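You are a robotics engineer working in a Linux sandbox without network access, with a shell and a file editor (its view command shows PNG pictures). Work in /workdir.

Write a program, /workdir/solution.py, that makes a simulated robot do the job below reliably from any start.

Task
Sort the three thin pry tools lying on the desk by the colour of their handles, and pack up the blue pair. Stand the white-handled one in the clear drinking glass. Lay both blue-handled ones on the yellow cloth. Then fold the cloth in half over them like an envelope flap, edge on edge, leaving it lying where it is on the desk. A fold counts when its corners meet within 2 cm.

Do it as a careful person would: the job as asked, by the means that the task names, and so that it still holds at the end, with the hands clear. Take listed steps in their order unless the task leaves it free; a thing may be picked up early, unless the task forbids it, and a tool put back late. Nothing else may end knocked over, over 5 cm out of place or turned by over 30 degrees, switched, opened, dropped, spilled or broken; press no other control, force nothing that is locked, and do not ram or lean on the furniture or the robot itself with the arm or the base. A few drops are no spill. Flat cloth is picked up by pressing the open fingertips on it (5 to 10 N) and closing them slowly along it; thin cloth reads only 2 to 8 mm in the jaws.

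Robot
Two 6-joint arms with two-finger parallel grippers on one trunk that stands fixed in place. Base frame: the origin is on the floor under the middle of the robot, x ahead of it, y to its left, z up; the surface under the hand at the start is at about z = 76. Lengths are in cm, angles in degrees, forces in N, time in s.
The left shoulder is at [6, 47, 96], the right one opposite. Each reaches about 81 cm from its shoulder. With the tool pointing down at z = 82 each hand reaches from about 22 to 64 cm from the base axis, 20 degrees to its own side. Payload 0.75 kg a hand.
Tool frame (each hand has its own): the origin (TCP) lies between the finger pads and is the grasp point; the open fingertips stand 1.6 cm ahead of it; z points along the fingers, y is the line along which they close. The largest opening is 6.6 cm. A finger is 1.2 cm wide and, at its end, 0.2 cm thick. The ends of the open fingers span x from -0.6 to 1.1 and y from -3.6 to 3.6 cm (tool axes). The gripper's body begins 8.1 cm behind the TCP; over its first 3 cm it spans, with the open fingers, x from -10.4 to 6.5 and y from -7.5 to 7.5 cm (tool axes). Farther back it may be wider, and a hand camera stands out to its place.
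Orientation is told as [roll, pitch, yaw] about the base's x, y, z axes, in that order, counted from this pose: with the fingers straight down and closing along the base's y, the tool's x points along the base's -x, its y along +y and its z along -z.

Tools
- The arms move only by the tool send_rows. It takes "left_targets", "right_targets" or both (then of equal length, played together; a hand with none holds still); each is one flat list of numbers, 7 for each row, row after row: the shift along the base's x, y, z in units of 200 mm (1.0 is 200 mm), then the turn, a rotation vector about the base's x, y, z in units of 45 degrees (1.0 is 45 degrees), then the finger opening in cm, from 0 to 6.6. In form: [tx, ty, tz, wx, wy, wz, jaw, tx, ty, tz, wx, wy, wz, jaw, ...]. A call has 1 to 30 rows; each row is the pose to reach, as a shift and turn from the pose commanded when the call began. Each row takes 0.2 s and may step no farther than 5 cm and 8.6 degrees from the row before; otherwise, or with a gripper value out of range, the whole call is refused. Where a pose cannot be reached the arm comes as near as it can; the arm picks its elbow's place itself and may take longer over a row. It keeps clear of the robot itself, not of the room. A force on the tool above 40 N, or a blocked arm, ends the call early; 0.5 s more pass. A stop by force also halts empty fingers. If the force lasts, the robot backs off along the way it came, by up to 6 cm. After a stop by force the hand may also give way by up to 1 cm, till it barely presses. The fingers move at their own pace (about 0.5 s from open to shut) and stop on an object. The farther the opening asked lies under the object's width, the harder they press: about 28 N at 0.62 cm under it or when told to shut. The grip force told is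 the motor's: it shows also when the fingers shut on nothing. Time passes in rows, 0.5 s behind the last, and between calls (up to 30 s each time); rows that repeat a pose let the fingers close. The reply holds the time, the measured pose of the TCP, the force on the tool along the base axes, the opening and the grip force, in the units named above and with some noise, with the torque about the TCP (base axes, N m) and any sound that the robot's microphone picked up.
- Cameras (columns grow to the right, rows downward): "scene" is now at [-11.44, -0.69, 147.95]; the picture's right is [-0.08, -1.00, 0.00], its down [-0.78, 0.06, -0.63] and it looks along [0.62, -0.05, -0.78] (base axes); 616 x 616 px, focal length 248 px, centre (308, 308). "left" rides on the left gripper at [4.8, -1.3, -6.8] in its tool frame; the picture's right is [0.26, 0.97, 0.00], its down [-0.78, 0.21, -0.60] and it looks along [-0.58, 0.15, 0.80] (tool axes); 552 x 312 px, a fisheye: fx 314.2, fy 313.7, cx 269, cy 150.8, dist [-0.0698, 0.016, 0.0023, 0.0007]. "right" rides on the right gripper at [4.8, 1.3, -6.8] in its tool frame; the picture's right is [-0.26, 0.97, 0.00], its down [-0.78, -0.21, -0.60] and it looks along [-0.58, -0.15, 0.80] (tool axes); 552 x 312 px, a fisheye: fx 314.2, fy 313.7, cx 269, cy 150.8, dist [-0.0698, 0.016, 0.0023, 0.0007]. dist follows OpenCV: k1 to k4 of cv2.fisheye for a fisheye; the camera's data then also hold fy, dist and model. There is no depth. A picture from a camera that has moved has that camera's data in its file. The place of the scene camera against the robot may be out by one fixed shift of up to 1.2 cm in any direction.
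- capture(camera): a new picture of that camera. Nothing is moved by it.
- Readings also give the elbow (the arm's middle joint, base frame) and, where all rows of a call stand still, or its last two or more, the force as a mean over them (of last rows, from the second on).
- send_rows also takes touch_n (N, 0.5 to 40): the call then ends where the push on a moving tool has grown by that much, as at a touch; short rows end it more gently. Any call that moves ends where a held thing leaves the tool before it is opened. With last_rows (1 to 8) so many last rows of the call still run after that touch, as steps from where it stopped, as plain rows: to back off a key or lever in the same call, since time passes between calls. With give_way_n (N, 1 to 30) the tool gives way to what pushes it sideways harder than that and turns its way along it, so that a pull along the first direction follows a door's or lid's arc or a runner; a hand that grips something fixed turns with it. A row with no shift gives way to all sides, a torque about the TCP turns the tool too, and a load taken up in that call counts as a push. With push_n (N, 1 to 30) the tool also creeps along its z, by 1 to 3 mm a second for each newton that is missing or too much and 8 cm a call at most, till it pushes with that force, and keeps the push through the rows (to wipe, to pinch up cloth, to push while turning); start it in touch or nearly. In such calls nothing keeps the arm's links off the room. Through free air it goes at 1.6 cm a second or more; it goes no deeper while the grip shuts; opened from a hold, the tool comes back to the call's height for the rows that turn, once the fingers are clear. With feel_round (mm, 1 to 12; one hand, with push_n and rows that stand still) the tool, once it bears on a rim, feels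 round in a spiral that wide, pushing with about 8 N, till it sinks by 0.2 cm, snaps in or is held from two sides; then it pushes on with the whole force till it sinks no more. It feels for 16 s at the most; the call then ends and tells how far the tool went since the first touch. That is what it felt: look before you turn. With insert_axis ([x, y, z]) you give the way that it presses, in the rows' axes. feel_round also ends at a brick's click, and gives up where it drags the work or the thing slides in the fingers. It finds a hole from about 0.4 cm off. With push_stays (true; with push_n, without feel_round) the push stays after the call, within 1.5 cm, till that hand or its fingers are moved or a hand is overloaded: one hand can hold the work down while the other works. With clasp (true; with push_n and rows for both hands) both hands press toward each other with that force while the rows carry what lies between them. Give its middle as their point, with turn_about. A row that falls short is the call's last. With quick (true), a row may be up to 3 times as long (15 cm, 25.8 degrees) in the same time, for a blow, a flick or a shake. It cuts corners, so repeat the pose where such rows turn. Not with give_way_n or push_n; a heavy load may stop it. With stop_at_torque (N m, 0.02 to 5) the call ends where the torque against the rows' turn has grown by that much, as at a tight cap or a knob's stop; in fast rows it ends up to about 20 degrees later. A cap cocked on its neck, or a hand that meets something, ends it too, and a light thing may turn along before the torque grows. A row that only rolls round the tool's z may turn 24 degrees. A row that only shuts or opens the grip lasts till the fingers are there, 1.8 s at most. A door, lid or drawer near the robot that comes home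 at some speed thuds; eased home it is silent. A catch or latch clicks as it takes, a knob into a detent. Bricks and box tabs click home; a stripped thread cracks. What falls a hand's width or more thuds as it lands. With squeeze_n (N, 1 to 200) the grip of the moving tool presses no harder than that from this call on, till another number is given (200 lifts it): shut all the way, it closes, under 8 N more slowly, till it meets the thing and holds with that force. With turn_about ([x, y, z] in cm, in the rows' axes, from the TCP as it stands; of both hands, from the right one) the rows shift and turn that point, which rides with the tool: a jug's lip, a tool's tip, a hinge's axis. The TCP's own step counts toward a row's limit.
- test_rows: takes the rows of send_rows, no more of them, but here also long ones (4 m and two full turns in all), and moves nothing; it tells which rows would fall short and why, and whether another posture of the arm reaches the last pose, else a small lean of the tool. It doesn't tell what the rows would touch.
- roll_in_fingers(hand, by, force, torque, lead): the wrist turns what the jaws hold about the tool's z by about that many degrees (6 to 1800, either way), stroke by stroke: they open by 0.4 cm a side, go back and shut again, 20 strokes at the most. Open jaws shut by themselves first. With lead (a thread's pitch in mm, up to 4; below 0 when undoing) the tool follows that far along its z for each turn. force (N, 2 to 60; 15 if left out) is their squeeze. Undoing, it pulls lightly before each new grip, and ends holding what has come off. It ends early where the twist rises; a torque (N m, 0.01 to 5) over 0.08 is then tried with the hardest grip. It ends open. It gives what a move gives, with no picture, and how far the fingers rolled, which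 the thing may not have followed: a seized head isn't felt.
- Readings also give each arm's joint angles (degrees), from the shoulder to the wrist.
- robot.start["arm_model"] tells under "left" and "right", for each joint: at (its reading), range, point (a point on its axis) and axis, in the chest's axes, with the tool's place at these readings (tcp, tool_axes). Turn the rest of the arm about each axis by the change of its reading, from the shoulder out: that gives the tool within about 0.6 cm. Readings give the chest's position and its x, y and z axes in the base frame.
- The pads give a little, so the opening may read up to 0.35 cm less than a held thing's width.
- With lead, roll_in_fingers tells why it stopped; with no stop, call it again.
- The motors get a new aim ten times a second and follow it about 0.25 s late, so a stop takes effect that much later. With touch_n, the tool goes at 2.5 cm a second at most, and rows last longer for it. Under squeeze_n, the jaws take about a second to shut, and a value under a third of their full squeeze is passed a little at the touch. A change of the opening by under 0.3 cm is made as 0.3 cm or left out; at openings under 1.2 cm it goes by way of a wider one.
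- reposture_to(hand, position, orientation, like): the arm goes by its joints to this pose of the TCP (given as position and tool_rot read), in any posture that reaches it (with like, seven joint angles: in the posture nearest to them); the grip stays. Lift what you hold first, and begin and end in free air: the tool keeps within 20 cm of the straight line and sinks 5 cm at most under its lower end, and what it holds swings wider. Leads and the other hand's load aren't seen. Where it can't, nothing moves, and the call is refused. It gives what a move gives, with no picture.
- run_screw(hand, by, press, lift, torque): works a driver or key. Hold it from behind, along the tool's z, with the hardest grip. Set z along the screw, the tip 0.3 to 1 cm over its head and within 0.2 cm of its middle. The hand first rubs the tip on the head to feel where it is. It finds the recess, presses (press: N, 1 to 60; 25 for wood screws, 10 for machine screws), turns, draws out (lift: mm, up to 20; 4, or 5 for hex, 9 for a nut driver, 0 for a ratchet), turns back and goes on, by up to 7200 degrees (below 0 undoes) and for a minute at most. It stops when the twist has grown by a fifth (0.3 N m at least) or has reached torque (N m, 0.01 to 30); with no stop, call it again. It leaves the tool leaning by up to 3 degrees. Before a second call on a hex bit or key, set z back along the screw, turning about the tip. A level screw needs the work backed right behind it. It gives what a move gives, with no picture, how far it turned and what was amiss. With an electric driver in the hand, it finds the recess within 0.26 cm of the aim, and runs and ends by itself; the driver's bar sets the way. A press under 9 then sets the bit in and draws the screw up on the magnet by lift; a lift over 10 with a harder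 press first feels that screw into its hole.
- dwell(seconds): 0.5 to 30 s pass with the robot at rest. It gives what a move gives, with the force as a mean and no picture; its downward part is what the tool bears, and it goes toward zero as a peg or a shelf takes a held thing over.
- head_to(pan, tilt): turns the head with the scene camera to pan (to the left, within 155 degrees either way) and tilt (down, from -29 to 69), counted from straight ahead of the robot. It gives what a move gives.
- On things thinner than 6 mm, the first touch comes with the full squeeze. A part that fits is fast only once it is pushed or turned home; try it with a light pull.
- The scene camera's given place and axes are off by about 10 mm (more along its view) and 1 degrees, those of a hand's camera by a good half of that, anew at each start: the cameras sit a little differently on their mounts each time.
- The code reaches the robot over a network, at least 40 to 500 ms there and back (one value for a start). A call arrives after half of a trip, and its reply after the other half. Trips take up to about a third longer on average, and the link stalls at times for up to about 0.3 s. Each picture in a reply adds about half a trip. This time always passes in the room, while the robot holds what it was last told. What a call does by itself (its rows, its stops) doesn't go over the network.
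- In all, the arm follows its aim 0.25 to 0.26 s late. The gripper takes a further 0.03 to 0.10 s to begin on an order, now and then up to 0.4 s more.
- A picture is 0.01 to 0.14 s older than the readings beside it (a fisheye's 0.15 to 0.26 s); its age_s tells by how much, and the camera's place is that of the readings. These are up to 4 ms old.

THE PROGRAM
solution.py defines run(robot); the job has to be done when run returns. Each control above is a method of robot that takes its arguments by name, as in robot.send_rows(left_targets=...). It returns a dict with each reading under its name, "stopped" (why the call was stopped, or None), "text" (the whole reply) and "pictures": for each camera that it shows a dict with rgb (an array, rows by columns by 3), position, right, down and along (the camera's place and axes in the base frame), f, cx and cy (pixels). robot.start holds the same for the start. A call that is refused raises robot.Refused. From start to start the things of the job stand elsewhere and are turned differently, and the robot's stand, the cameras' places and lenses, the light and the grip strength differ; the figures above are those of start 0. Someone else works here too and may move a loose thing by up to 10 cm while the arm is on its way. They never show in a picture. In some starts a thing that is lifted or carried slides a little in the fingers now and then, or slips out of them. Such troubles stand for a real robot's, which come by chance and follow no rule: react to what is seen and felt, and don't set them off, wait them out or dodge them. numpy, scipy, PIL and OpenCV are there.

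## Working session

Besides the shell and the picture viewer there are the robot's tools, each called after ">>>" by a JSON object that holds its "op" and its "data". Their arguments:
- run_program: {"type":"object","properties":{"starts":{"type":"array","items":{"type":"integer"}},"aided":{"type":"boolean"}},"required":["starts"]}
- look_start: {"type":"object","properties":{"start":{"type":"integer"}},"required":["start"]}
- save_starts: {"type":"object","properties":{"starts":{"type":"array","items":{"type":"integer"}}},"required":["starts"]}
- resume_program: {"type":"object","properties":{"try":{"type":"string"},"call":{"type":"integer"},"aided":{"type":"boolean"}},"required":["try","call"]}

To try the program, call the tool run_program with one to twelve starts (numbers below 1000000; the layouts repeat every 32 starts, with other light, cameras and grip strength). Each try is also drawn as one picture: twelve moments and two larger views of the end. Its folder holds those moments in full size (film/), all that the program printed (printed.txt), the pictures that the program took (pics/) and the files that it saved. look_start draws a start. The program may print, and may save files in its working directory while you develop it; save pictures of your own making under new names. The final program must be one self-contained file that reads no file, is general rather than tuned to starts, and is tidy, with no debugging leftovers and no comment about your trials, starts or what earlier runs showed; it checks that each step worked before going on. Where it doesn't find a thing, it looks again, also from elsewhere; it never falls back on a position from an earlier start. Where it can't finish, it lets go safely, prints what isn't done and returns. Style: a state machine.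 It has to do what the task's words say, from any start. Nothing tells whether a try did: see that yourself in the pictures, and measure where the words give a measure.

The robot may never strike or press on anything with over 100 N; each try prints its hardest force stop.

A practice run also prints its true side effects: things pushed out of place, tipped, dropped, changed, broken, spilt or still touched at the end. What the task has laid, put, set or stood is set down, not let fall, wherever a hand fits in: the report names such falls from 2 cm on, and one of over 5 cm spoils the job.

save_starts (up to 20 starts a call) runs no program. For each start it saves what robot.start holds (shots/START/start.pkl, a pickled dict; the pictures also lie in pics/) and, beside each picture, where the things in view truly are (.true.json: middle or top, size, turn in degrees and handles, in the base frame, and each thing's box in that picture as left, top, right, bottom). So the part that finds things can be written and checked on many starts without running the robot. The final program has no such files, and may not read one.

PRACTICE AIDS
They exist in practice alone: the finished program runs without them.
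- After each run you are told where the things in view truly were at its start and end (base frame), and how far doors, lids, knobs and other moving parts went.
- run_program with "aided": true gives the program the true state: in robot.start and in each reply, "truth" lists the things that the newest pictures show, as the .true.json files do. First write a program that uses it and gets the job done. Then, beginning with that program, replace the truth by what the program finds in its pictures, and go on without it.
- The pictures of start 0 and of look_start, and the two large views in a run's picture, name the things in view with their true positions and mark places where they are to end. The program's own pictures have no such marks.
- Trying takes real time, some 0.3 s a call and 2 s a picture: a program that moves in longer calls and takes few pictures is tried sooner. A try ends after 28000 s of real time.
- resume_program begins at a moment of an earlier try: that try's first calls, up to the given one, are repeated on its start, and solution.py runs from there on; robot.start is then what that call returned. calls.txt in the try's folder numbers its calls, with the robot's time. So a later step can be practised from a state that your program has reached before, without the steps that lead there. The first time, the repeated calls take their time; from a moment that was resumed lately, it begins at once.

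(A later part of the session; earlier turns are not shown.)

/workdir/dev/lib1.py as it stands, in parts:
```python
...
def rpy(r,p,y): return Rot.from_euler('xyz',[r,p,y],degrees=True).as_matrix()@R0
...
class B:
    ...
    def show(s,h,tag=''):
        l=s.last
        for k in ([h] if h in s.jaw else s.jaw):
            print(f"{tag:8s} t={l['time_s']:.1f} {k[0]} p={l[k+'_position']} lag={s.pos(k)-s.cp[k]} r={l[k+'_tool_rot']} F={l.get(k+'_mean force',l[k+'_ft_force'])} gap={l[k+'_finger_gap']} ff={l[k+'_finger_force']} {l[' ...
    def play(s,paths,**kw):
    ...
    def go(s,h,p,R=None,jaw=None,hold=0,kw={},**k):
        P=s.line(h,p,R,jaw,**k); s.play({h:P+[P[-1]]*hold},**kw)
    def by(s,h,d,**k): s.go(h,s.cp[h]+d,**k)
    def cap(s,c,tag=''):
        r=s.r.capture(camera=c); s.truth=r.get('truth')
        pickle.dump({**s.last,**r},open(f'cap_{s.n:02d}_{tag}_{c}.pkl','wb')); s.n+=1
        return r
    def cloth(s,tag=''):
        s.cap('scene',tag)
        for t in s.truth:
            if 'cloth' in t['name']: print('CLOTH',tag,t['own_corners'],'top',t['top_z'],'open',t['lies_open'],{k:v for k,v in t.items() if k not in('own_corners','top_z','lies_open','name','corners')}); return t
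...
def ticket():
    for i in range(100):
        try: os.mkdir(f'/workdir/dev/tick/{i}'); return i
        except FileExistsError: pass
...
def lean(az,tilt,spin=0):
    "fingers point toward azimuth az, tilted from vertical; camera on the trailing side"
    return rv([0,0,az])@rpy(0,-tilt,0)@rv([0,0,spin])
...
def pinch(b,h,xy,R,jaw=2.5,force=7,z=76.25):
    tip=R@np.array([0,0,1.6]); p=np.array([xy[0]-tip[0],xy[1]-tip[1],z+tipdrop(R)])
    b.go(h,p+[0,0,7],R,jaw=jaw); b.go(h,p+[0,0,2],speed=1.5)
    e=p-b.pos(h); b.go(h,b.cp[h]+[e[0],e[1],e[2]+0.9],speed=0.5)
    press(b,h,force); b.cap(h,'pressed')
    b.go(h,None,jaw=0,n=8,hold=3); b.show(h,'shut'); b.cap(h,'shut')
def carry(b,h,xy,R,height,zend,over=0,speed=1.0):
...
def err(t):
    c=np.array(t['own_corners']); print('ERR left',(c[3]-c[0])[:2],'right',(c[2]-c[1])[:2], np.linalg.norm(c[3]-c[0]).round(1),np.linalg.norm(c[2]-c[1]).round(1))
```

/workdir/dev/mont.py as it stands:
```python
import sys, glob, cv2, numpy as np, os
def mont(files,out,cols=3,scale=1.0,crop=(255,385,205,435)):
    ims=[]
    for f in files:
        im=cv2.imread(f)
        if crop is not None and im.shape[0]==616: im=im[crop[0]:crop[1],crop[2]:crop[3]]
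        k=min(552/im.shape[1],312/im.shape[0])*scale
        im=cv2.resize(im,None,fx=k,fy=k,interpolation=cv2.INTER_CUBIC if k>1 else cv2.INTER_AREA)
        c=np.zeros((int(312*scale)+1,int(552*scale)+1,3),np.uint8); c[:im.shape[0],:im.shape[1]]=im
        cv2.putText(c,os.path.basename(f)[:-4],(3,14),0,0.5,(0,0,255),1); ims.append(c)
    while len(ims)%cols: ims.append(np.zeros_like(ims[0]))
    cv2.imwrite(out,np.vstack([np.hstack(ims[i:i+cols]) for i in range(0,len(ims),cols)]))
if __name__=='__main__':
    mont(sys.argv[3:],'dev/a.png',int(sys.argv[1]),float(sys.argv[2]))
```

>>> {"op": "run_program", "data": {"starts": [0,32,64], "aided": true}}

```text
start 0: the program ran to its end; ended at 184 s after 139 calls; force stops 0; side effects: none; picture: runs/008_start0/film.png
truly, at the start (base frame, cm): pry tool middle [30.3, 24.0, 76.4], turned -90.0 degrees; beaker top [47.5, 18.4, 77.2], turned -120.0 degrees; pry tool middle [30.3, 19.0, 76.4], turned -90.0 degrees; microfibre cloth middle [40.3, -7.3, 76.3], its own corners [[23.8, 9.7, 76.3], [23.5, -22.7, 76.4], [55.8, -23.5, 76.5], [56.0, 8.7, 76.7]], 100% lying open; pry tool middle [30.3, 14.0, 76.4], turned -90.0 degrees; right desk area top [40.2, -7.2, 76.0], turned -90.0 degrees; rinsing glass middle [47.5, 18.4, 80.6], turned -120.0 degrees; task lamp switch middle [54.6, -26.2, 78.8], slid to 0.0 (shut 0.0, open 0.7); joystick middle [66.9, 14.8, 89.3], turned to -0.0 degrees (shut 0.0, open -12.0); coin button middle [67.9, 27.0, 87.5], slid to -0.0 (shut 0.0, open 0.3); start button middle [64.6, 7.4, 81.1], slid to -0.0 (shut 0.0, open 0.3); select button middle [67.5, 2.4, 81.1], slid to -0.0 (shut 0.0, open 0.3); b button middle [72.7, 3.9, 85.8], slid to -0.0 (shut 0.0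, open 0.3); arcade control panel middle [72.1, 8.9, 85.3], turned to -0.0 degrees (shut 0.0, open 75.0); screen link lead middle [78.6, 31.4, 98.8]; a button middle [74.9, 0.8, 86.0], slid to -0.0 (shut 0.0, open 0.3)
truly, at the end (base frame, cm): pry tool middle [30.3, 24.0, 76.4], turned -90.0 degrees; beaker top [47.5, 18.4, 77.2], turned -120.0 degrees; pry tool middle [30.3, 19.0, 76.4], turned -90.0 degrees; microfibre cloth middle [40.4, -6.1, 76.4], its own corners [[25.2, 11.2, 76.9], [23.8, -21.1, 76.4], [56.0, -21.4, 76.5], [55.8, 9.6, 76.6]], 98% lying open; pry tool middle [30.3, 14.0, 76.4], turned -90.0 degrees; right desk area top [40.2, -7.2, 76.0], turned -90.0 degrees; start button middle [64.6, 7.4, 81.1], slid to -0.0 (shut 0.0, open 0.3); rinsing glass middle [47.5, 18.4, 80.6], turned -120.0 degrees; joystick middle [66.9, 14.8, 89.3], turned to -0.0 degrees (shut 0.0, open -12.0); arcade control panel middle [72.1, 8.9, 85.3], turned to -0.0 degrees (shut 0.0, open 75.0); a button middle [74.9, 0.8, 86.0], slid to -0.0 (shut 0.0, open 0.3); r button middle [76.2, -2.8, 85.6], slid to -0.0 (shut 0.0, open 0.3); x button middle [77.9, 2.7, 87.5], slid to -0.0 (shut 0.0, open 0.3); l button middle [79.1, -0.9, 87.2], slid to -0.0 (shut 0.0, open 0.3); coin button middle [67.9, 27.0, 87.5], slid to -0.0 (shut 0.0, open 0.3); usb extension cable middle [73.3, -17.7, 76.9], turned 149.0 degrees
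truly, parts that move: task lamp switch slides from 0 (shut) to 7 (open) mm: 0 at the start, 0 to 0 on the way, 0 at the end; joystick turns from 0 (shut) to -12 (open) degrees: -0 at the start, -0 to -0 on the way, -0 at the end; coin button slides from 0 (shut) to 3 (open) mm: -0 at the start, -0 to -0 on the way, -0 at the end; start button slides from 0 (shut) to 3 (open) mm: -0 at the start, -0 to -0 on the way, -0 at the end; select button slides from 0 (shut) to 3 (open) mm: -0 at the start, -0 to -0 on the way, -0 at the end; b button slides from 0 (shut) to 3 (open) mm: -0 at the start, -0 to -0 on the way, -0 at the end; arcade control panel turns from 0 (shut) to 75 (open) degrees: -0 at the start, -0 to -0 on the way, -0 at the end; a button slides from 0 (shut) to 3 (open) mm: -0 at the start, -0 to -0 on the way, -0 at the end
 {'centre': [39.4, -7.0, 76.3]}
pressed  t=94.4 r p=[51.84, -20.83, 78.25] lag=[-0.11  0.12  1.84] r=[1.2, -25.9, -44.9] F=[-8.39, -3.28, 17.34] gap=2.41 ff=0.0 
   press f 12.2 lag 1.0 steps 3
shut     t=102.2 r p=[52.06, -20.62, 78.22] lag=[0.11 0.33 1.81] r=[1.8, -26.1, -45.0] F=[-10.55, -6.77, 13.82] gap=0.52 ff=7.2 
lift     t=103.9 r p=[51.3, -21.23, 79.54] lag=[-0.65 -0.28 -1.37] r=[-1.6, -25.6, -43.7] F=[8.8, 8.0, -6.7] gap=0.52 ff=6.8 
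CLOTH  [[23.4, 10.3, 76.7], [23.1, -22.0, 76.4], [53.9, -24.4, 77.2], [55.6, 7.0, 76.8]] top 77.7 open 0.98 {'centre': [39.4, -7.4, 76.4]}
pressed  t=120.9 r p=[52.55, 3.91, 77.85] lag=[-0.02 -0.12  1.64] r=[1.0, -38.7, 45.3] F=[-16.73, -19.74, 14.05] gap=3.4 ff=0.1 
   press f 6.5 lag 1.4 steps 4
STOP stopped in row 9 (right hand): the held thing left the tool; the commanded pose is now the measured one
shut     t=124.0 r p=[52.73, 4.08, 77.94] lag=[0. 0. 0.] r=[1.4, -39.3, 44.8] F=[-12.33, -14.94, 11.86] gap=0.33 ff=0.1 stopped in row 9 (right hand): the held thing left the tool; the commanded pose is now the measured one
lift     t=125.7 r p=[52.42, 3.78, 80.1] lag=[-0.31 -0.3  -2.34] r=[1.5, -37.4, 44.8] F=[-1.1, -1.3, -8.1] gap=0.0 ff=22.0 
CLOTH  [[24.1, 10.5, 76.8], [22.9, -21.8, 76.4], [55.1, -23.4, 76.5], [55.7, 8.1, 76.7]] top 77.1 open 1.0 {'centre': [39.7, -7.1, 76.3]}
pressed  t=144.2 r p=[52.86, 5.28, 77.82] lag=[0.76 0.48 3.19] r=[-0.2, -40.4, 45.1] F=[-13.24, -16.59, 16.26] gap=3.37 ff=0.1 
   press f 11.1 lag 1.98 steps 7
shut     t=147.9 r p=[52.75, 5.68, 77.85] lag=[0.65 0.88 3.22] r=[0.1, -41.4, 45.0] F=[-4.78, -5.68, 13.27] gap=0.33 ff=27.9 
lift     t=149.6 r p=[52.01, 4.79, 77.95] lag=[-0.09 -0.01 -1.18] r=[-0.5, -37.6, 45.3] F=[11.9, 15.9, -6.6] gap=0.33 ff=28.0 
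CLOTH  [[24.4, 10.6, 76.9], [23.5, -21.7, 76.4], [55.7, -21.9, 76.5], [55.6, 8.6, 76.7]] top 78.6 open 0.98 {'centre': [40.0, -6.6, 76.4]}
pressed  t=167.1 r p=[52.01, 4.89, 77.81] lag=[0.68 0.41 2.93] r=[-0.1, -40.5, 45.4] F=[-13.43, -16.96, 15.59] gap=5.0 ff=0.1 
   press f 10.9 lag 1.72 steps 6
shut     t=172.8 r p=[52.35, 4.88, 77.88] lag=[1.02 0.4  3.  ] r=[-0.2, -40.8, 45.3] F=[-7.44, -11.84, 13.43] gap=0.41 ff=28.0 
lift     t=174.5 r p=[51.4, 4.23, 77.87] lag=[ 0.07 -0.25 -1.51] r=[-0.1, -37.3, 45.0] F=[17.7, 21.0, -9.0] gap=0.41 ff=28.4 
[(0, 2.5, 7, 3, 0.41), (0, 3.5, 7, 3, 0.44), (0, 3.5, 7, 4, 0.44), (25, 3.5, 7, 3.5, 0.41), (25, 2.5, 12, 3, 0.52), (38, 3.5, 7, 3.5, 0.0), (38, 3.5, 12, 3.5, 0.33), (38, 5, 12, 4.5, 0.41)]

start 32: the program ran to its end; ended at 227 s after 141 calls; force stops 0; side effects: none; picture: runs/008_start32/film.png
truly, at the start (base frame, cm): pry tool middle [30.3, 24.0, 76.4], turned -90.0 degrees; beaker top [47.5, 18.4, 77.2], turned -120.0 degrees; pry tool middle [30.3, 19.0, 76.4], turned -90.0 degrees; microfibre cloth middle [40.3, -7.3, 76.3], its own corners [[23.8, 9.7, 76.3], [23.5, -22.7, 76.4], [55.8, -23.5, 76.5], [56.0, 8.8, 76.7]], 100% lying open; pry tool middle [30.3, 14.0, 76.4], turned -90.0 degrees; right desk area top [40.2, -7.2, 76.0], turned -90.0 degrees; coin button middle [67.9, 27.0, 87.5], slid to -0.0 (shut 0.0, open 0.3); rinsing glass middle [47.5, 18.4, 80.6], turned -120.0 degrees; nippers handle middle [60.3, 46.7, 76.7], turned to -0.0 degrees (shut 0.0, open 14.0); blue nippers middle [63.2, 45.8, 76.7], turned -129.0 degrees; circuit board middle [65.9, 39.8, 76.9], turned -38.0 degrees; joystick middle [66.9, 14.8, 89.3], turned to -0.0 degrees (shut 0.0, open -12.0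); screen link lead middle [78.6, 31.4, 98.8]; video plug middle [69.1, 42.5, 76.8], turned -38.0 degrees; board power plug middle [70.2, 41.0, 76.7], turned -38.0 degrees; barrel plug middle [71.9, 36.7, 76.7], turned -139.0 degrees
truly, at the end (base frame, cm): pry tool middle [30.3, 24.0, 76.4], turned -90.0 degrees; beaker top [47.5, 18.4, 77.2], turned -120.0 degrees; pry tool middle [30.3, 19.0, 76.4], turned -90.0 degrees; microfibre cloth middle [41.9, -5.4, 76.5], its own corners [[28.5, 12.9, 76.9], [24.1, -19.2, 76.4], [56.2, -21.5, 76.5], [58.2, 8.9, 79.1]], 95% lying open; pry tool middle [30.3, 14.0, 76.4], turned -90.0 degrees; right desk area top [40.2, -7.2, 76.0], turned -90.0 degrees; start button middle [64.6, 7.4, 81.1], slid to -0.0 (shut 0.0, open 0.3); select button middle [67.5, 2.5, 81.1], slid to -0.0 (shut 0.0, open 0.3); joystick middle [66.9, 14.8, 89.3], turned to -0.0 degrees (shut 0.0, open -12.0); rinsing glass middle [47.5, 18.4, 80.6], turned -120.0 degrees; arcade control panel middle [72.1, 8.9, 85.3], turned to -0.0 degrees (shut 0.0, open 75.0); b button middle [72.7, 3.9, 85.8], slid to -0.0 (shut 0.0, open 0.3); y button middle [75.7, 5.8, 87.4], slid to -0.0 (shut 0.0, open 0.3); r button middle [76.2, -2.8, 85.6], slid to -0.0 (shut 0.0, open 0.3); l button middle [79.1, -0.9, 87.2], slid to -0.0 (shut 0.0, open 0.3); coin button middle [67.9, 27.0, 87.5], slid to -0.0 (shut 0.0, open 0.3)
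truly, parts that move: coin button slides from 0 (shut) to 3 (open) mm: -0 at the start, -0 to -0 on the way, -0 at the end; nippers handle turns from 0 (shut) to 14 (open) degrees: -0 at the start, -0 to -0 on the way, -0 at the end; joystick turns from 0 (shut) to -12 (open) degrees: -0 at the start, -0 to -0 on the way, -0 at the end; start button slides from 0 (shut) to 3 (open) mm: -0 at the start, -0 to -0 on the way, -0 at the end; select button slides from 0 (shut) to 3 (open) mm: -0 at the start, -0 to -0 on the way, -0 at the end; task lamp switch slides from 0 (shut) to 7 (open) mm: 0 at the start, 0 to 0 on the way, 0 at the end; r button slides from 0 (shut) to 3 (open) mm: -0 at the start, -0 to -0 on the way, -0 at the end; a button slides from 0 (shut) to 3 (open) mm: -0 at the start, -0 to -0 on the way, -0 at the end
.98 {'centre': [39.5, -6.9, 76.3]}
pressed  t=118.0 r p=[51.58, -21.43, 78.2] lag=[-0.15 -0.06  1.66] r=[1.1, -26.1, -44.7] F=[-10.93, -5.41, 15.99] gap=2.45 ff=0.1 
   press f 10.6 lag 1.02 steps 3
shut     t=126.4 r p=[51.76, -21.3, 78.2] lag=[0.03 0.07 1.66] r=[1.9, -26.1, -44.9] F=[-2.91, 0.17, 14.5] gap=0.49 ff=9.6 
lift     t=128.7 r p=[50.86, -21.95, 79.35] lag=[-0.87 -0.58 -1.69] r=[-2.0, -25.2, -43.4] F=[0.1, 1.8, -7.3] gap=0.49 ff=9.2 
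CLOTH  [[24.0, 10.9, 76.7], [22.9, -21.4, 76.4], [53.5, -24.6, 77.4], [56.1, 6.6, 76.7]] top 77.8 open 0.98 {'centre': [39.5, -7.4, 76.4]}
pressed  t=150.3 r p=[52.99, 3.54, 77.87] lag=[-0.06 -0.22  1.5 ] r=[0.8, -38.8, 45.2] F=[-13.47, -15.18, 13.14] gap=3.38 ff=0.0 
   press f 5.5 lag 1.44 steps 4
shut     t=154.4 r p=[53.08, 3.79, 77.9] lag=[0.03 0.03 1.53] r=[1.1, -39.2, 45.0] F=[-8.08, -8.79, 10.14] gap=0.41 ff=24.5 
lift     t=156.8 r p=[52.42, 3.08, 78.21] lag=[-0.63 -0.68 -2.66] r=[0.9, -35.6, 45.2] F=[17.0, 19.3, -9.4] gap=0.41 ff=24.0 
CLOTH  [[26.1, 11.4, 76.9], [22.6, -20.7, 76.4], [54.7, -23.6, 76.4], [57.0, 7.3, 77.2]] top 78.0 open 0.99 {'centre': [40.2, -6.9, 76.3]}
pressed  t=182.1 r p=[54.32, 4.64, 77.88] lag=[0.18 0.34 2.94] r=[1.2, -39.9, 45.2] F=[-16.26, -16.42, 19.05] gap=3.49 ff=0.1 
   press f 11.9 lag 2.88 steps 9
shut     t=186.1 r p=[54.37, 4.85, 77.86] lag=[0.23 0.55 2.92] r=[1.5, -40.7, 45.0] F=[-2.38, -1.19, 14.38] gap=0.34 ff=24.5 
lift     t=188.5 r p=[53.59, 4.0, 77.98] lag=[-0.55 -0.3  -1.46] r=[1.4, -36.9, 45.0] F=[16.4, 18.1, -4.6] gap=0.32 ff=24.6 
CLOTH  [[27.2, 12.2, 76.9], [23.3, -19.9, 76.4], [55.5, -22.7, 76.5], [57.8, 7.6, 76.7]] top 78.8 open 0.98 {'centre': [41.1, -6.1, 76.4]}
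pressed  t=216.6 r p=[54.18, 3.98, 77.86] lag=[-0.02  0.01  2.2 ] r=[1.0, -39.1, 45.3] F=[-21.35, -22.81, 18.53] gap=5.02 ff=0.7 
   press f 12.6 lag 2.26 steps 7
STOP stopped in row 4 (right hand): the held thing left the tool; the commanded pose is now the measured one
shut     t=219.3 r p=[54.27, 4.3, 77.93] lag=[0. 0. 0.] r=[1.3, -40.1, 44.9] F=[-12.28, -12.01, 14.67] gap=3.47 ff=0.2 stopped in row 4 (right hand): the held thing left the tool; the commanded pose is now the measured one
lift     t=221.7 r p=[53.97, 4.02, 80.19] lag=[-0.3  -0.28 -2.24] r=[1.3, -38.2, 45.0] F=[5.3, 5.8, -8.4] gap=0.49 ff=6.7 
[(0, 2.5, 7, 3, 0.34), (0, 3.5, 7, 3, 0.41), (0, 3.5, 7, 4, 0.42), (25, 3.5, 7, 3.5, 0.37), (25, 2.5, 12, 3, 0.49), (38, 3.5, 7, 3.5, 0.41), (38, 3.5, 12, 3.5, 0.32), (38, 5, 12, 4.5, 0.49)]

start 64: the program ran to its end; ended at 181 s after 138 calls; force stops 0; side effects: none; picture: runs/008_start64/film.png
truly, at the start (base frame, cm): pry tool middle [30.3, 24.0, 76.4], turned -90.0 degrees; beaker top [47.5, 18.4, 77.2], turned -120.0 degrees; pry tool middle [30.3, 19.0, 76.4], turned -90.0 degrees; microfibre cloth middle [40.3, -7.3, 76.3], its own corners [[23.8, 9.7, 76.3], [23.5, -22.7, 76.4], [55.8, -23.5, 76.5], [56.0, 8.7, 76.7]], 100% lying open; pry tool middle [30.3, 14.0, 76.4], turned -90.0 degrees; right desk area top [40.2, -7.2, 76.0], turned -90.0 degrees; rinsing glass middle [47.5, 18.4, 80.6], turned -120.0 degrees; coin button middle [67.9, 27.0, 87.5], slid to -0.0 (shut 0.0, open 0.3); joystick middle [66.9, 14.8, 89.3], turned to -0.0 degrees (shut 0.0, open -12.0); start button middle [64.6, 7.4, 81.1], slid to -0.0 (shut 0.0, open 0.3); select button middle [67.5, 2.4, 81.1], slid to -0.0 (shut 0.0, open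 0.3); nippers handle middle [60.3, 46.7, 76.7], turned to -0.0 degrees (shut 0.0, open 14.0); blue nippers middle [63.2, 45.8, 76.7], turned -129.0 degrees; circuit board middle [65.9, 39.8, 76.9], turned -38.0 degrees; b button middle [72.7, 3.9, 85.8], slid to -0.0 (shut 0.0, open 0.3); screen link lead middle [78.6, 31.4, 98.8]
truly, at the end (base frame, cm): pry tool middle [30.3, 24.0, 76.4], turned -90.0 degrees; beaker top [47.5, 18.4, 77.2], turned -120.0 degrees; pry tool middle [30.3, 19.0, 76.4], turned -90.0 degrees; microfibre cloth middle [40.3, -6.2, 76.4], its own corners [[25.2, 11.4, 76.8], [23.4, -20.9, 76.4], [55.6, -21.6, 76.5], [56.6, 8.3, 76.6]], 98% lying open; pry tool middle [30.3, 14.0, 76.4], turned -90.0 degrees; right desk area top [40.2, -7.2, 76.0], turned -90.0 degrees; start button middle [64.6, 7.4, 81.1], slid to -0.0 (shut 0.0, open 0.3); rinsing glass middle [47.5, 18.4, 80.6], turned -120.0 degrees; joystick middle [66.9, 14.8, 89.3], turned to -0.0 degrees (shut 0.0, open -12.0); arcade control panel middle [72.1, 8.9, 85.3], turned to -0.0 degrees (shut 0.0, open 75.0); a button middle [74.9, 0.8, 86.0], slid to -0.0 (shut 0.0, open 0.3); y button middle [75.7, 5.8, 87.4], slid to -0.0 (shut 0.0, open 0.3); x button middle [77.9, 2.7, 87.5], slid to -0.0 (shut 0.0, open 0.3); coin button middle [67.9, 27.0, 87.5], slid to -0.0 (shut 0.0, open 0.3); usb extension cable middle [73.3, -17.7, 76.9], turned 149.0 degrees; arcade cabinet middle [75.9, 10.3, 95.9], turned -60.0 degrees
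truly, parts that move: coin button slides from 0 (shut) to 3 (open) mm: -0 at the start, -0 to -0 on the way, -0 at the end; joystick turns from 0 (shut) to -12 (open) degrees: -0 at the start, -0 to -0 on the way, -0 at the end; start button slides from 0 (shut) to 3 (open) mm: -0 at the start, -0 to -0 on the way, -0 at the end; select button slides from 0 (shut) to 3 (open) mm: -0 at the start, -0 to -0 on the way, -0 at the end; nippers handle turns from 0 (shut) to 14 (open) degrees: -0 at the start, -0 to -0 on the way, -0 at the end; b button slides from 0 (shut) to 3 (open) mm: -0 at the start, -0 to -0 on the way, -0 at the end; arcade control panel turns from 0 (shut) to 75 (open) degrees: -0 at the start, -0 to -0 on the way, -0 at the end; a button slides from 0 (shut) to 3 (open) mm: -0 at the start, -0 to -0 on the way, -0 at the end
CLOTH  [[23.5, 10.8, 76.7], [23.2, -21.4, 76.4], [54.1, -23.8, 76.4], [55.6, 7.8, 76.7]] top 77.4 open 0.98 {'centre': [39.5, -6.9, 76.3]}
pressed  t=93.0 r p=[51.64, -21.15, 78.21] lag=[-0.07  0.11  2.09] r=[1.3, -26.1, -44.7] F=[-9.84, -4.39, 18.9] gap=2.41 ff=0.0 
   press f 14.1 lag 1.26 steps 4
shut     t=95.9 r p=[51.91, -21.01, 78.22] lag=[0.2  0.25 2.1 ] r=[2.0, -26.3, -44.7] F=[-8.03, -4.07, 15.77] gap=0.43 ff=17.4 
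lift     t=97.5 r p=[50.88, -21.79, 79.08] lag=[-0.83 -0.53 -1.54] r=[-2.2, -25.4, -43.3] F=[-3.3, -2.5, -8.4] gap=0.42 ff=17.5 
CLOTH  [[24.0, 10.9, 76.6], [22.8, -21.4, 76.4], [53.8, -24.5, 76.7], [56.0, 6.8, 76.7]] top 77.4 open 0.98 {'centre': [39.5, -7.3, 76.3]}
pressed  t=114.5 r p=[52.95, 3.76, 77.86] lag=[-0.03 -0.02  1.68] r=[1.1, -39.0, 45.3] F=[-17.7, -19.25, 14.1] gap=3.42 ff=0.0 
   press f 7.0 lag 1.42 steps 4
shut     t=122.5 r p=[53.18, 3.9, 77.9] lag=[0.2  0.12 1.72] r=[1.2, -39.4, 45.1] F=[-6.21, -7.6, 10.06] gap=0.44 ff=4.1 
lift     t=124.7 r p=[52.46, 3.13, 78.2] lag=[-0.52 -0.65 -2.48] r=[1.0, -35.8, 45.1] F=[15.9, 15.9, -9.0] gap=0.0 ff=20.4 
STOP stopped in row 3 (right hand): the held thing left the tool; the commanded pose is now the measured one
CLOTH  [[24.4, 10.9, 76.8], [22.7, -21.3, 76.4], [54.8, -23.6, 76.4], [55.8, 7.8, 76.8]] top 77.0 open 1.0 {'centre': [39.7, -7.0, 76.3]}
pressed  t=143.2 r p=[52.84, 4.95, 77.81] lag=[0.65 0.51 2.92] r=[-0.2, -40.3, 45.1] F=[-16.78, -20.2, 16.38] gap=3.51 ff=0.1 
   press f 11.6 lag 1.7 steps 6
shut     t=147.4 r p=[52.38, 5.62, 77.84] lag=[0.19 1.18 2.95] r=[0.5, -41.0, 45.1] F=[-4.12, -3.49, 13.12] gap=0.44 ff=19.4 
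lift     t=149.1 r p=[51.89, 4.58, 78.01] lag=[-0.3   0.14 -1.38] r=[-0.2, -37.3, 45.3] F=[17.9, 21.8, -7.9] gap=0.42 ff=18.3 
CLOTH  [[24.4, 11.0, 76.8], [23.2, -21.3, 76.4], [55.4, -22.0, 76.5], [55.9, 8.2, 77.1]] top 78.6 open 0.99 {'centre': [39.9, -6.5, 76.4]}
pressed  t=171.1 r p=[52.26, 4.57, 77.81] lag=[0.35 0.61 2.91] r=[0.0, -40.4, 45.5] F=[-14.62, -16.27, 15.34] gap=5.01 ff=0.1 
   press f 10.5 lag 1.63 steps 6
shut     t=175.9 r p=[52.4, 4.8, 77.85] lag=[0.49 0.84 2.95] r=[0.3, -40.8, 44.9] F=[-8.14, -9.5, 12.83] gap=0.43 ff=17.1 
lift     t=177.6 r p=[51.65, 3.96, 78.03] lag=[-0.26 -0.   -1.37] r=[-0.1, -37.0, 45.2] F=[17.6, 22.7, -8.6] gap=0.42 ff=16.9 
[(0, 2.5, 7, 3, 0.4), (0, 3.5, 7, 3, 0.44), (0, 3.5, 7, 4, 0.44), (25, 3.5, 7, 3.5, 0.38), (25, 2.5, 12, 3, 0.42), (38, 3.5, 7, 3.5, 0.0), (38, 3.5, 12, 3.5, 0.42), (38, 5, 12, 4.5, 0.42)]
```

```bash
cd /workdir && python3 - <<'E'
s=open('dev/lib1.py').read()
s=s.replace("b.go(h,None,jaw=0,n=8,hold=3); b.show(h,'shut'); b.cap(h,'shut')",
"""P=[(b.cp[h],b.cR[h],j) for j in list(np.arange(jaw-0.4,1.19,-0.4))+[0,0,0,0]]; b.play({h:P}); b.show(h,'shut'); b.cap(h,'shut')""")
open('dev/lib1.py','w').write(s)
E
cat > dev/e4.py <<'E'
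PAR=[dict(d=3,jaw=2.5,H=6,t1=15,az1=0),dict(d=3,jaw=2.5,H=12,t1=15,az1=0),dict(d=2.5,jaw=2.5,H=9,t1=20,az1=-45)]
def run(robot):
    k=ticket(); q=PAR[k]; print(k,q)
    b=B(robot); h='right'
    b.go('left',[25,40,105],rpy(0,0,0))
    c=np.array(b.cloth()['own_corners'])[:,:2]; d=q['d']/2**.5
    pinch(b,h,c[2]+[-d,d],lean(-45,10),q['jaw'])
    c=np.array(b.cloth()['own_corners'])[:,:2]
    carry(b,h,c[1]+[d,d],lean(q['az1'],q['t1']),q['H'],77.6)
    b.go(h,None,jaw=3,n=4,hold=1); b.cap(h,'open'); b.by(h,[0,0,8],speed=1.5); b.cap(h,'up')
    b.go(h,[25,-35,100],rpy(0,0,0)); t=b.cloth('first'); err(t); c=np.array(t['own_corners'])[:,:2]
    b.go(h,np.r_[c[3]-[10,2],94],rpy(0,0,0),jaw=6.6); b.cap(h,'second')
E
cat dev/lib1.py dev/e4.py > solution.py; rm -rf dev/tick; mkdir -m 777 dev/tick
```

```text
(no output)
```

>>> {"op": "run_program", "data": {"starts": [0,32,64], "aided": true}}

```text
start 0: the program ran to its end; ended at 37 s after 29 calls; force stops 0; side effects: none; picture: runs/009_start0/film.png
truly, at the start (base frame, cm): pry tool middle [30.3, 24.0, 76.4], turned -90.0 degrees; beaker top [47.5, 18.4, 77.2], turned -120.0 degrees; pry tool middle [30.3, 19.0, 76.4], turned -90.0 degrees; microfibre cloth middle [40.3, -7.3, 76.3], its own corners [[23.8, 9.7, 76.3], [23.5, -22.7, 76.4], [55.8, -23.5, 76.5], [56.0, 8.7, 76.7]], 100% lying open; pry tool middle [30.3, 14.0, 76.4], turned -90.0 degrees; right desk area top [40.2, -7.2, 76.0], turned -90.0 degrees; rinsing glass middle [47.5, 18.4, 80.6], turned -120.0 degrees; task lamp switch middle [54.6, -26.2, 78.8], slid to 0.0 (shut 0.0, open 0.7); joystick middle [66.9, 14.8, 89.3], turned to -0.0 degrees (shut 0.0, open -12.0); coin button middle [67.9, 27.0, 87.5], slid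 to -0.0 (shut 0.0, open 0.3); start button middle [64.6, 7.4, 81.1], slid to -0.0 (shut 0.0, open 0.3); select button middle [67.5, 2.4, 81.1], slid to -0.0 (shut 0.0, open 0.3); b button middle [72.7, 3.9, 85.8], slid to -0.0 (shut 0.0, open 0.3); arcade control panel middle [72.1, 8.9, 85.3], turned to -0.0 degrees (shut 0.0, open 75.0); screen link lead middle [78.6, 31.4, 98.8]; a button middle [74.9, 0.8, 86.0], slid to -0.0 (shut 0.0, open 0.3)
truly, at the end (base frame, cm): pry tool middle [30.3, 24.0, 76.4], turned -90.0 degrees; beaker top [47.5, 18.4, 77.2], turned -120.0 degrees; pry tool middle [30.3, 19.0, 76.4], turned -90.0 degrees; microfibre cloth middle [32.4, -9.2, 76.8], its own corners [[24.4, 9.6, 76.3], [23.3, -22.8, 76.3], [22.8, -24.8, 79.4], [47.9, -6.4, 76.5]], 55% lying open; pry tool middle [30.3, 14.0, 76.4], turned -90.0 degrees; right desk area top [40.2, -7.2, 76.0], turned -90.0 degrees; task lamp switch middle [54.6, -26.2, 78.8], slid to 0.0 (shut 0.0, open 0.7); rinsing glass middle [47.5, 18.4, 80.6], turned -120.0 degrees; select button middle [67.5, 2.4, 81.1], slid to -0.0 (shut 0.0, open 0.3); joystick middle [66.9, 14.8, 89.3], turned to -0.0 degrees (shut 0.0, open -12.0); b button middle [72.7, 3.9, 85.8], slid to -0.0 (shut 0.0, open 0.3); a button middle [74.9, 0.8, 86.0], slid to -0.0 (shut 0.0, open 0.3); arcade control panel middle [72.1, 8.9, 85.3], turned to -0.0 degrees (shut 0.0, open 75.0); r button middle [76.2, -2.8, 85.6], slid to -0.0 (shut 0.0, open 0.3); usb extension cable middle [73.3, -17.7, 76.9], turned 149.0 degrees; y button middle [75.7, 5.8, 87.4], slid to -0.0 (shut 0.0, open 0.3)
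truly, parts that move: task lamp switch slides from 0 (shut) to 7 (open) mm: 0 at the start, 0 to 0 on the way, 0 at the end; joystick turns from 0 (shut) to -12 (open) degrees: -0 at the start, -0 to -0 on the way, -0 at the end; coin button slides from 0 (shut) to 3 (open) mm: -0 at the start, -0 to -0 on the way, -0 at the end; start button slides from 0 (shut) to 3 (open) mm: -0 at the start, -0 to -0 on the way, -0 at the end; select button slides from 0 (shut) to 3 (open) mm: -0 at the start, -0 to -0 on the way, -0 at the end; b button slides from 0 (shut) to 3 (open) mm: -0 at the start, -0 to -0 on the way, -0 at the end; arcade control panel turns from 0 (shut) to 75 (open) degrees: -0 at the start, -0 to -0 on the way, -0 at the end; a button slides from 0 (shut) to 3 (open) mm: -0 at the start, -0 to -0 on the way, -0 at the end
1 {'d': 3, 'jaw': 2.5, 'H': 12, 't1': 15, 'az1': 0}
CLOTH  [[23.8, 9.7, 76.3], [23.5, -22.7, 76.4], [55.8, -23.5, 76.5], [56.0, 8.7, 76.7]] top 76.8 open 1.0 {'centre': [40.3, -7.3, 76.3]}
pressed  t=12.4 r p=[53.5, -21.19, 78.14] lag=[-0.13  0.12  1.37] r=[1.0, -10.6, -44.7] F=[0.18, 1.38, 11.72] gap=2.52 ff=0.3 
   press f 6.5 lag 0.47 steps 2
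shut     t=15.3 r p=[53.5, -21.27, 78.14] lag=[-0.13  0.04  1.37] r=[0.8, -10.8, -44.7] F=[-2.79, -0.7, 12.7] gap=0.3 ff=27.6 
CLOTH  [[23.9, 9.5, 76.3], [24.1, -22.9, 76.4], [56.0, -23.6, 76.5], [56.2, 8.1, 76.7]] top 76.8 open 1.0 {'centre': [40.4, -7.5, 76.3]}
carry    t=18.8 r p=[45.79, -21.36, 88.05] lag=[-0.16 -0.22 -0.83] r=[-0.6, -11.1, -33.3] F=[16.0, 11.5, -1.9] gap=0.3 ff=28.4 
CLOTH carry [[24.4, 9.6, 76.3], [23.4, -22.7, 76.4], [48.6, -23.2, 86.0], [55.5, 2.0, 76.7]] top 86.7 open 0.83 {'centre': [38.7, -8.4, 77.7]}
carry    t=22.4 r p=[34.1, -21.04, 89.73] lag=[-0.05 -0.11 -0.01] r=[0.1, -13.3, -14.1] F=[10.4, 11.7, -2.3] gap=0.26 ff=28.1 
CLOTH carry [[24.4, 9.6, 76.3], [23.3, -22.7, 76.4], [37.3, -21.8, 87.7], [50.4, -5.4, 76.5]] top 88.4 open 0.6 {'centre': [34.7, -9.1, 78.2]}
carry    t=25.9 r p=[25.86, -20.79, 80.47] lag=[ 0.05 -0.01  1.22] r=[1.3, -15.6, -0.7] F=[3.4, 3.7, 6.8] gap=0.26 ff=28.2 
CLOTH carry [[24.4, 9.6, 76.3], [23.3, -22.7, 76.4], [29.2, -20.9, 78.5], [48.1, -6.3, 76.5]] top 79.1 open 0.54 {'centre': [32.5, -9.1, 76.8]}
there    t=27.2 r p=[25.89, -20.71, 79.33] lag=[0.14 0.06 1.3 ] r=[1.4, -15.7, -0.6] F=[1.8, 4.1, 7.0] gap=0.26 ff=28.8 
CLOTH first [[24.4, 9.6, 76.3], [23.3, -22.8, 76.3], [22.8, -24.8, 79.4], [47.9, -6.4, 76.5]] top 79.5 open 0.55 {'centre': [32.4, -9.2, 76.8]}
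ERR left [ 23.5 -16. ] right [-0.5 -2. ] 28.4 3.7

start 32: the program ran to its end; ended at 50 s after 28 calls; force stops 0; side effects: none; picture: runs/009_start32/film.png
truly, at the start (base frame, cm): pry tool middle [30.3, 24.0, 76.4], turned -90.0 degrees; beaker top [47.5, 18.4, 77.2], turned -120.0 degrees; pry tool middle [30.3, 19.0, 76.4], turned -90.0 degrees; microfibre cloth middle [40.3, -7.3, 76.3], its own corners [[23.8, 9.7, 76.3], [23.5, -22.7, 76.4], [55.8, -23.5, 76.5], [56.0, 8.8, 76.7]], 100% lying open; pry tool middle [30.3, 14.0, 76.4], turned -90.0 degrees; right desk area top [40.2, -7.2, 76.0], turned -90.0 degrees; coin button middle [67.9, 27.0, 87.5], slid to -0.0 (shut 0.0, open 0.3); rinsing glass middle [47.5, 18.4, 80.6], turned -120.0 degrees; nippers handle middle [60.3, 46.7, 76.7], turned to -0.0 degrees (shut 0.0, open 14.0); blue nippers middle [63.2, 45.8, 76.7], turned -129.0 degrees; circuit board middle [65.9, 39.8, 76.9], turned -38.0 degrees; joystick middle [66.9, 14.8, 89.3], turned to -0.0 degrees (shut 0.0, open -12.0); screen link lead middle [78.6, 31.4, 98.8]; video plug middle [69.1, 42.5, 76.8], turned -38.0 degrees; board power plug middle [70.2, 41.0, 76.7], turned -38.0 degrees; barrel plug middle [71.9, 36.7, 76.7], turned -139.0 degrees
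truly, at the end (base frame, cm): pry tool middle [30.3, 24.0, 76.4], turned -90.0 degrees; beaker top [47.5, 18.4, 77.2], turned -120.0 degrees; pry tool middle [30.3, 19.0, 76.4], turned -90.0 degrees; microfibre cloth middle [32.2, -10.2, 76.7], its own corners [[25.2, 9.5, 76.3], [20.0, -22.4, 74.6], [23.3, -25.1, 79.5], [48.6, -6.8, 76.5]], 60% lying open; pry tool middle [30.3, 14.0, 76.4], turned -90.0 degrees; right desk area top [40.2, -7.2, 76.0], turned -90.0 degrees; rinsing glass middle [47.5, 18.4, 80.6], turned -120.0 degrees; select button middle [67.5, 2.5, 81.1], slid to -0.0 (shut 0.0, open 0.3); joystick middle [66.9, 14.8, 89.3], turned to -0.0 degrees (shut 0.0, open -12.0); b button middle [72.7, 3.9, 85.8], slid to -0.0 (shut 0.0, open 0.3); a button middle [74.9, 0.8, 86.0], slid to -0.0 (shut 0.0, open 0.3); arcade control panel middle [72.1, 8.9, 85.3], turned to -0.0 degrees (shut 0.0, open 75.0); usb extension cable middle [73.3, -17.7, 76.9], turned 149.0 degrees; r button middle [76.2, -2.8, 85.6], slid to -0.0 (shut 0.0, open 0.3); y button middle [75.7, 5.8, 87.4], slid to -0.0 (shut 0.0, open 0.3); x button middle [77.9, 2.7, 87.5], slid to -0.0 (shut 0.0, open 0.3)
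truly, parts that move: coin button slides from 0 (shut) to 3 (open) mm: -0 at the start, -0 to -0 on the way, -0 at the end; nippers handle turns from 0 (shut) to 14 (open) degrees: -0 at the start, -0 to -0 on the way, -0 at the end; joystick turns from 0 (shut) to -12 (open) degrees: -0 at the start, -0 to -0 on the way, -0 at the end; select button slides from 0 (shut) to 3 (open) mm: -0 at the start, -0 to -0 on the way, -0 at the end; r button slides from 0 (shut) to 3 (open) mm: -0 at the start, -0 to -0 on the way, -0 at the end; start button slides from 0 (shut) to 3 (open) mm: -0 at the start, -0 to -0 on the way, -0 at the end; a button slides from 0 (shut) to 3 (open) mm: -0 at the start, -0 to -0 on the way, -0 at the end; b button slides from 0 (shut) to 3 (open) mm: -0 at the start, -0 to -0 on the way, -0 at the end
0 {'d': 3, 'jaw': 2.5, 'H': 6, 't1': 15, 'az1': 0}
CLOTH  [[23.8, 9.7, 76.3], [23.5, -22.7, 76.4], [55.8, -23.5, 76.5], [56.0, 8.8, 76.7]] top 76.8 open 1.0 {'centre': [40.3, -7.3, 76.3]}
pressed  t=14.2 r p=[53.39, -21.36, 78.12] lag=[-0.44 -0.09  0.98] r=[0.3, -10.1, -44.5] F=[-14.04, -7.6, 10.77] gap=2.53 ff=0.1 
   press f 5.9 lag 0.44 steps 1
shut     t=22.1 r p=[53.57, -21.34, 78.18] lag=[-0.26 -0.07  1.04] r=[0.6, -10.6, -44.9] F=[-10.33, -5.67, 10.29] gap=0.44 ff=11.4 
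CLOTH  [[23.9, 9.3, 76.3], [24.5, -23.1, 76.4], [56.2, -23.5, 76.5], [56.2, 8.0, 76.7]] top 77.1 open 0.99 {'centre': [40.5, -7.5, 76.3]}
carry    t=26.8 r p=[45.81, -21.67, 82.81] lag=[-0.3  -0.43 -0.89] r=[-0.6, -10.9, -32.8] F=[14.1, 9.1, -5.3] gap=0.42 ff=10.7 
CLOTH carry [[24.4, 9.6, 76.3], [23.6, -22.8, 76.4], [48.9, -22.9, 81.0], [56.3, 4.2, 76.7]] top 81.4 open 0.87 {'centre': [39.3, -8.2, 76.8]}
carry    t=30.9 r p=[34.29, -21.51, 84.21] lag=[-0.16 -0.42 -0.14] r=[-0.1, -13.0, -13.8] F=[10.9, 11.1, -4.4] gap=0.42 ff=10.5 
CLOTH carry [[24.4, 9.6, 76.3], [23.5, -22.8, 76.4], [37.6, -21.5, 82.4], [51.9, -2.3, 76.5]] top 82.9 open 0.65 {'centre': [35.6, -8.8, 77.1]}
carry    t=35.0 r p=[26.26, -21.04, 80.35] lag=[ 0.05 -0.06  1.1 ] r=[1.2, -15.7, -0.6] F=[2.9, 3.4, 6.2] gap=0.42 ff=10.8 
CLOTH carry [[25.2, 9.5, 76.3], [20.1, -22.4, 74.6], [29.5, -20.2, 78.7], [48.8, -6.6, 76.5]] top 79.0 open 0.6 {'centre': [32.4, -10.1, 76.8]}
there    t=37.0 r p=[26.22, -20.99, 79.27] lag=[ 0.07 -0.07  1.12] r=[1.2, -15.8, -0.5] F=[3.7, 2.6, 6.9] gap=0.42 ff=10.4 
CLOTH first [[25.2, 9.5, 76.3], [20.0, -22.4, 74.6], [23.3, -25.1, 79.5], [48.6, -6.8, 76.5]] top 79.5 open 0.6 {'centre': [32.2, -10.2, 76.7]}
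ERR left [ 23.4 -16.3] right [ 3.3 -2.7] 28.5 6.5

start 64: the program ran to its end; ended at 39 s after 29 calls; force stops 0; side effects: none; picture: runs/009_start64/film.png
truly, at the start (base frame, cm): pry tool middle [30.3, 24.0, 76.4], turned -90.0 degrees; beaker top [47.5, 18.4, 77.2], turned -120.0 degrees; pry tool middle [30.3, 19.0, 76.4], turned -90.0 degrees; microfibre cloth middle [40.3, -7.3, 76.3], its own corners [[23.8, 9.7, 76.3], [23.5, -22.7, 76.4], [55.8, -23.5, 76.5], [56.0, 8.7, 76.7]], 100% lying open; pry tool middle [30.3, 14.0, 76.4], turned -90.0 degrees; right desk area top [40.2, -7.2, 76.0], turned -90.0 degrees; rinsing glass middle [47.5, 18.4, 80.6], turned -120.0 degrees; coin button middle [67.9, 27.0, 87.5], slid to -0.0 (shut 0.0, open 0.3); joystick middle [66.9, 14.8, 89.3], turned to -0.0 degrees (shut 0.0, open -12.0); start button middle [64.6, 7.4, 81.1], slid to -0.0 (shut 0.0, open 0.3); select button middle [67.5, 2.4, 81.1], slid to -0.0 (shut 0.0, open 0.3); nippers handle middle [60.3, 46.7, 76.7], turned to -0.0 degrees (shut 0.0, open 14.0); blue nippers middle [63.2, 45.8, 76.7], turned -129.0 degrees; circuit board middle [65.9, 39.8, 76.9], turned -38.0 degrees; b button middle [72.7, 3.9, 85.8], slid to -0.0 (shut 0.0, open 0.3); screen link lead middle [78.6, 31.4, 98.8]
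truly, at the end (base frame, cm): pry tool middle [30.3, 24.0, 76.4], turned -90.0 degrees; beaker top [47.5, 18.4, 77.2], turned -120.0 degrees; pry tool middle [30.3, 19.0, 76.4], turned -90.0 degrees; microfibre cloth middle [33.4, -8.6, 76.8], its own corners [[24.2, 9.5, 76.3], [23.8, -22.6, 76.3], [23.8, -23.1, 79.6], [48.6, -4.1, 76.5]], 56% lying open; pry tool middle [30.3, 14.0, 76.4], turned -90.0 degrees; right desk area top [40.2, -7.2, 76.0], turned -90.0 degrees; rinsing glass middle [47.5, 18.4, 80.6], turned -120.0 degrees; start button middle [64.6, 7.4, 81.1], slid to -0.0 (shut 0.0, open 0.3); select button middle [67.5, 2.4, 81.1], slid to -0.0 (shut 0.0, open 0.3); joystick middle [66.9, 14.8, 89.3], turned to -0.0 degrees (shut 0.0, open -12.0); b button middle [72.7, 3.9, 85.8], slid to -0.0 (shut 0.0, open 0.3); arcade control panel middle [72.1, 8.9, 85.3], turned to -0.0 degrees (shut 0.0, open 75.0); a button middle [74.9, 0.8, 86.0], slid to -0.0 (shut 0.0, open 0.3); r button middle [76.2, -2.8, 85.6], slid to -0.0 (shut 0.0, open 0.3); y button middle [75.7, 5.8, 87.4], slid to -0.0 (shut 0.0, open 0.3); usb extension cable middle [73.3, -17.7, 76.9], turned 149.0 degrees
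truly, parts that move: coin button slides from 0 (shut) to 3 (open) mm: -0 at the start, -0 to -0 on the way, -0 at the end; joystick turns from 0 (shut) to -12 (open) degrees: -0 at the start, -0 to -0 on the way, -0 at the end; start button slides from 0 (shut) to 3 (open) mm: -0 at the start, -0 to -0 on the way, -0 at the end; select button slides from 0 (shut) to 3 (open) mm: -0 at the start, -0 to -0 on the way, -0 at the end; nippers handle turns from 0 (shut) to 14 (open) degrees: -0 at the start, -0 to -0 on the way, -0 at the end; b button slides from 0 (shut) to 3 (open) mm: -0 at the start, -0 to -0 on the way, -0 at the end; arcade control panel turns from 0 (shut) to 75 (open) degrees: -0 at the start, -0 to -0 on the way, -0 at the end; a button slides from 0 (shut) to 3 (open) mm: -0 at the start, -0 to -0 on the way, -0 at the end
2 {'d': 2.5, 'jaw': 2.5, 'H': 9, 't1': 20, 'az1': -45}
CLOTH  [[23.8, 9.7, 76.3], [23.5, -22.7, 76.4], [55.8, -23.5, 76.5], [56.0, 8.7, 76.7]] top 76.8 open 1.0 {'centre': [40.3, -7.3, 76.3]}
pressed  t=12.0 r p=[53.81, -21.51, 78.16] lag=[-0.2   0.13  1.54] r=[1.0, -10.4, -44.7] F=[-6.7, -3.28, 11.72] gap=2.52 ff=0.0 
   press f 6.8 lag 0.63 steps 2
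shut     t=19.1 r p=[53.93, -21.51, 78.17] lag=[-0.08  0.13  1.55] r=[1.3, -10.6, -44.8] F=[-7.61, -3.48, 11.65] gap=0.48 ff=7.6 
CLOTH  [[23.9, 9.4, 76.3], [24.4, -23.0, 76.4], [56.0, -23.5, 76.7], [56.2, 8.2, 76.7]] top 76.9 open 0.99 {'centre': [40.5, -7.5, 76.3]}
carry    t=22.6 r p=[45.5, -21.56, 85.78] lag=[-0.22 -0.24 -0.73] r=[-1.1, -13.1, -44.7] F=[15.1, 11.3, -2.3] gap=0.44 ff=6.2 
CLOTH carry [[24.2, 9.5, 76.3], [23.9, -22.8, 76.4], [47.5, -23.5, 84.4], [55.9, 3.8, 76.7]] top 84.4 open 0.85 {'centre': [39.1, -8.1, 77.1]}
carry    t=26.1 r p=[33.94, -21.31, 86.95] lag=[-0.05 -0.27 -0.01] r=[-0.9, -17.7, -44.6] F=[10.3, 11.8, -3.5] gap=0.44 ff=6.3 
CLOTH carry [[24.1, 9.5, 76.3], [23.9, -22.9, 76.4], [35.9, -23.3, 85.7], [51.7, -2.3, 76.5]] top 85.7 open 0.64 {'centre': [35.6, -8.6, 77.4]}
carry    t=29.5 r p=[25.93, -20.81, 80.51] lag=[0.15 0.04 1.27] r=[1.2, -20.8, -45.1] F=[2.8, 4.0, 6.7] gap=0.44 ff=6.8 
CLOTH carry [[24.2, 9.5, 76.3], [23.7, -22.9, 76.4], [27.8, -22.8, 79.4], [48.5, -3.8, 76.5]] top 79.4 open 0.56 {'centre': [33.4, -8.6, 76.8]}
there    t=30.8 r p=[25.72, -20.87, 79.28] lag=[0.09 0.01 1.31] r=[1.3, -20.8, -45.1] F=[2.9, 5.1, 5.8] gap=0.44 ff=6.6 
CLOTH first [[24.2, 9.5, 76.3], [23.8, -22.6, 76.3], [23.8, -23.1, 79.6], [48.6, -4.1, 76.5]] top 79.6 open 0.56 {'centre': [33.4, -8.6, 76.8]}
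ERR left [ 24.4 -13.6] right [ 0.  -0.5] 27.9 3.3
```

```bash
cd /workdir; python3 dev/mont.py 4 0.85 $(for s in 0 64; do ls runs/009_start$s/pics/*.png | grep -v 000_ | tail -n 10 | awk 'NR!=1 && NR!=3'; done)
```

```text
(no output)
```

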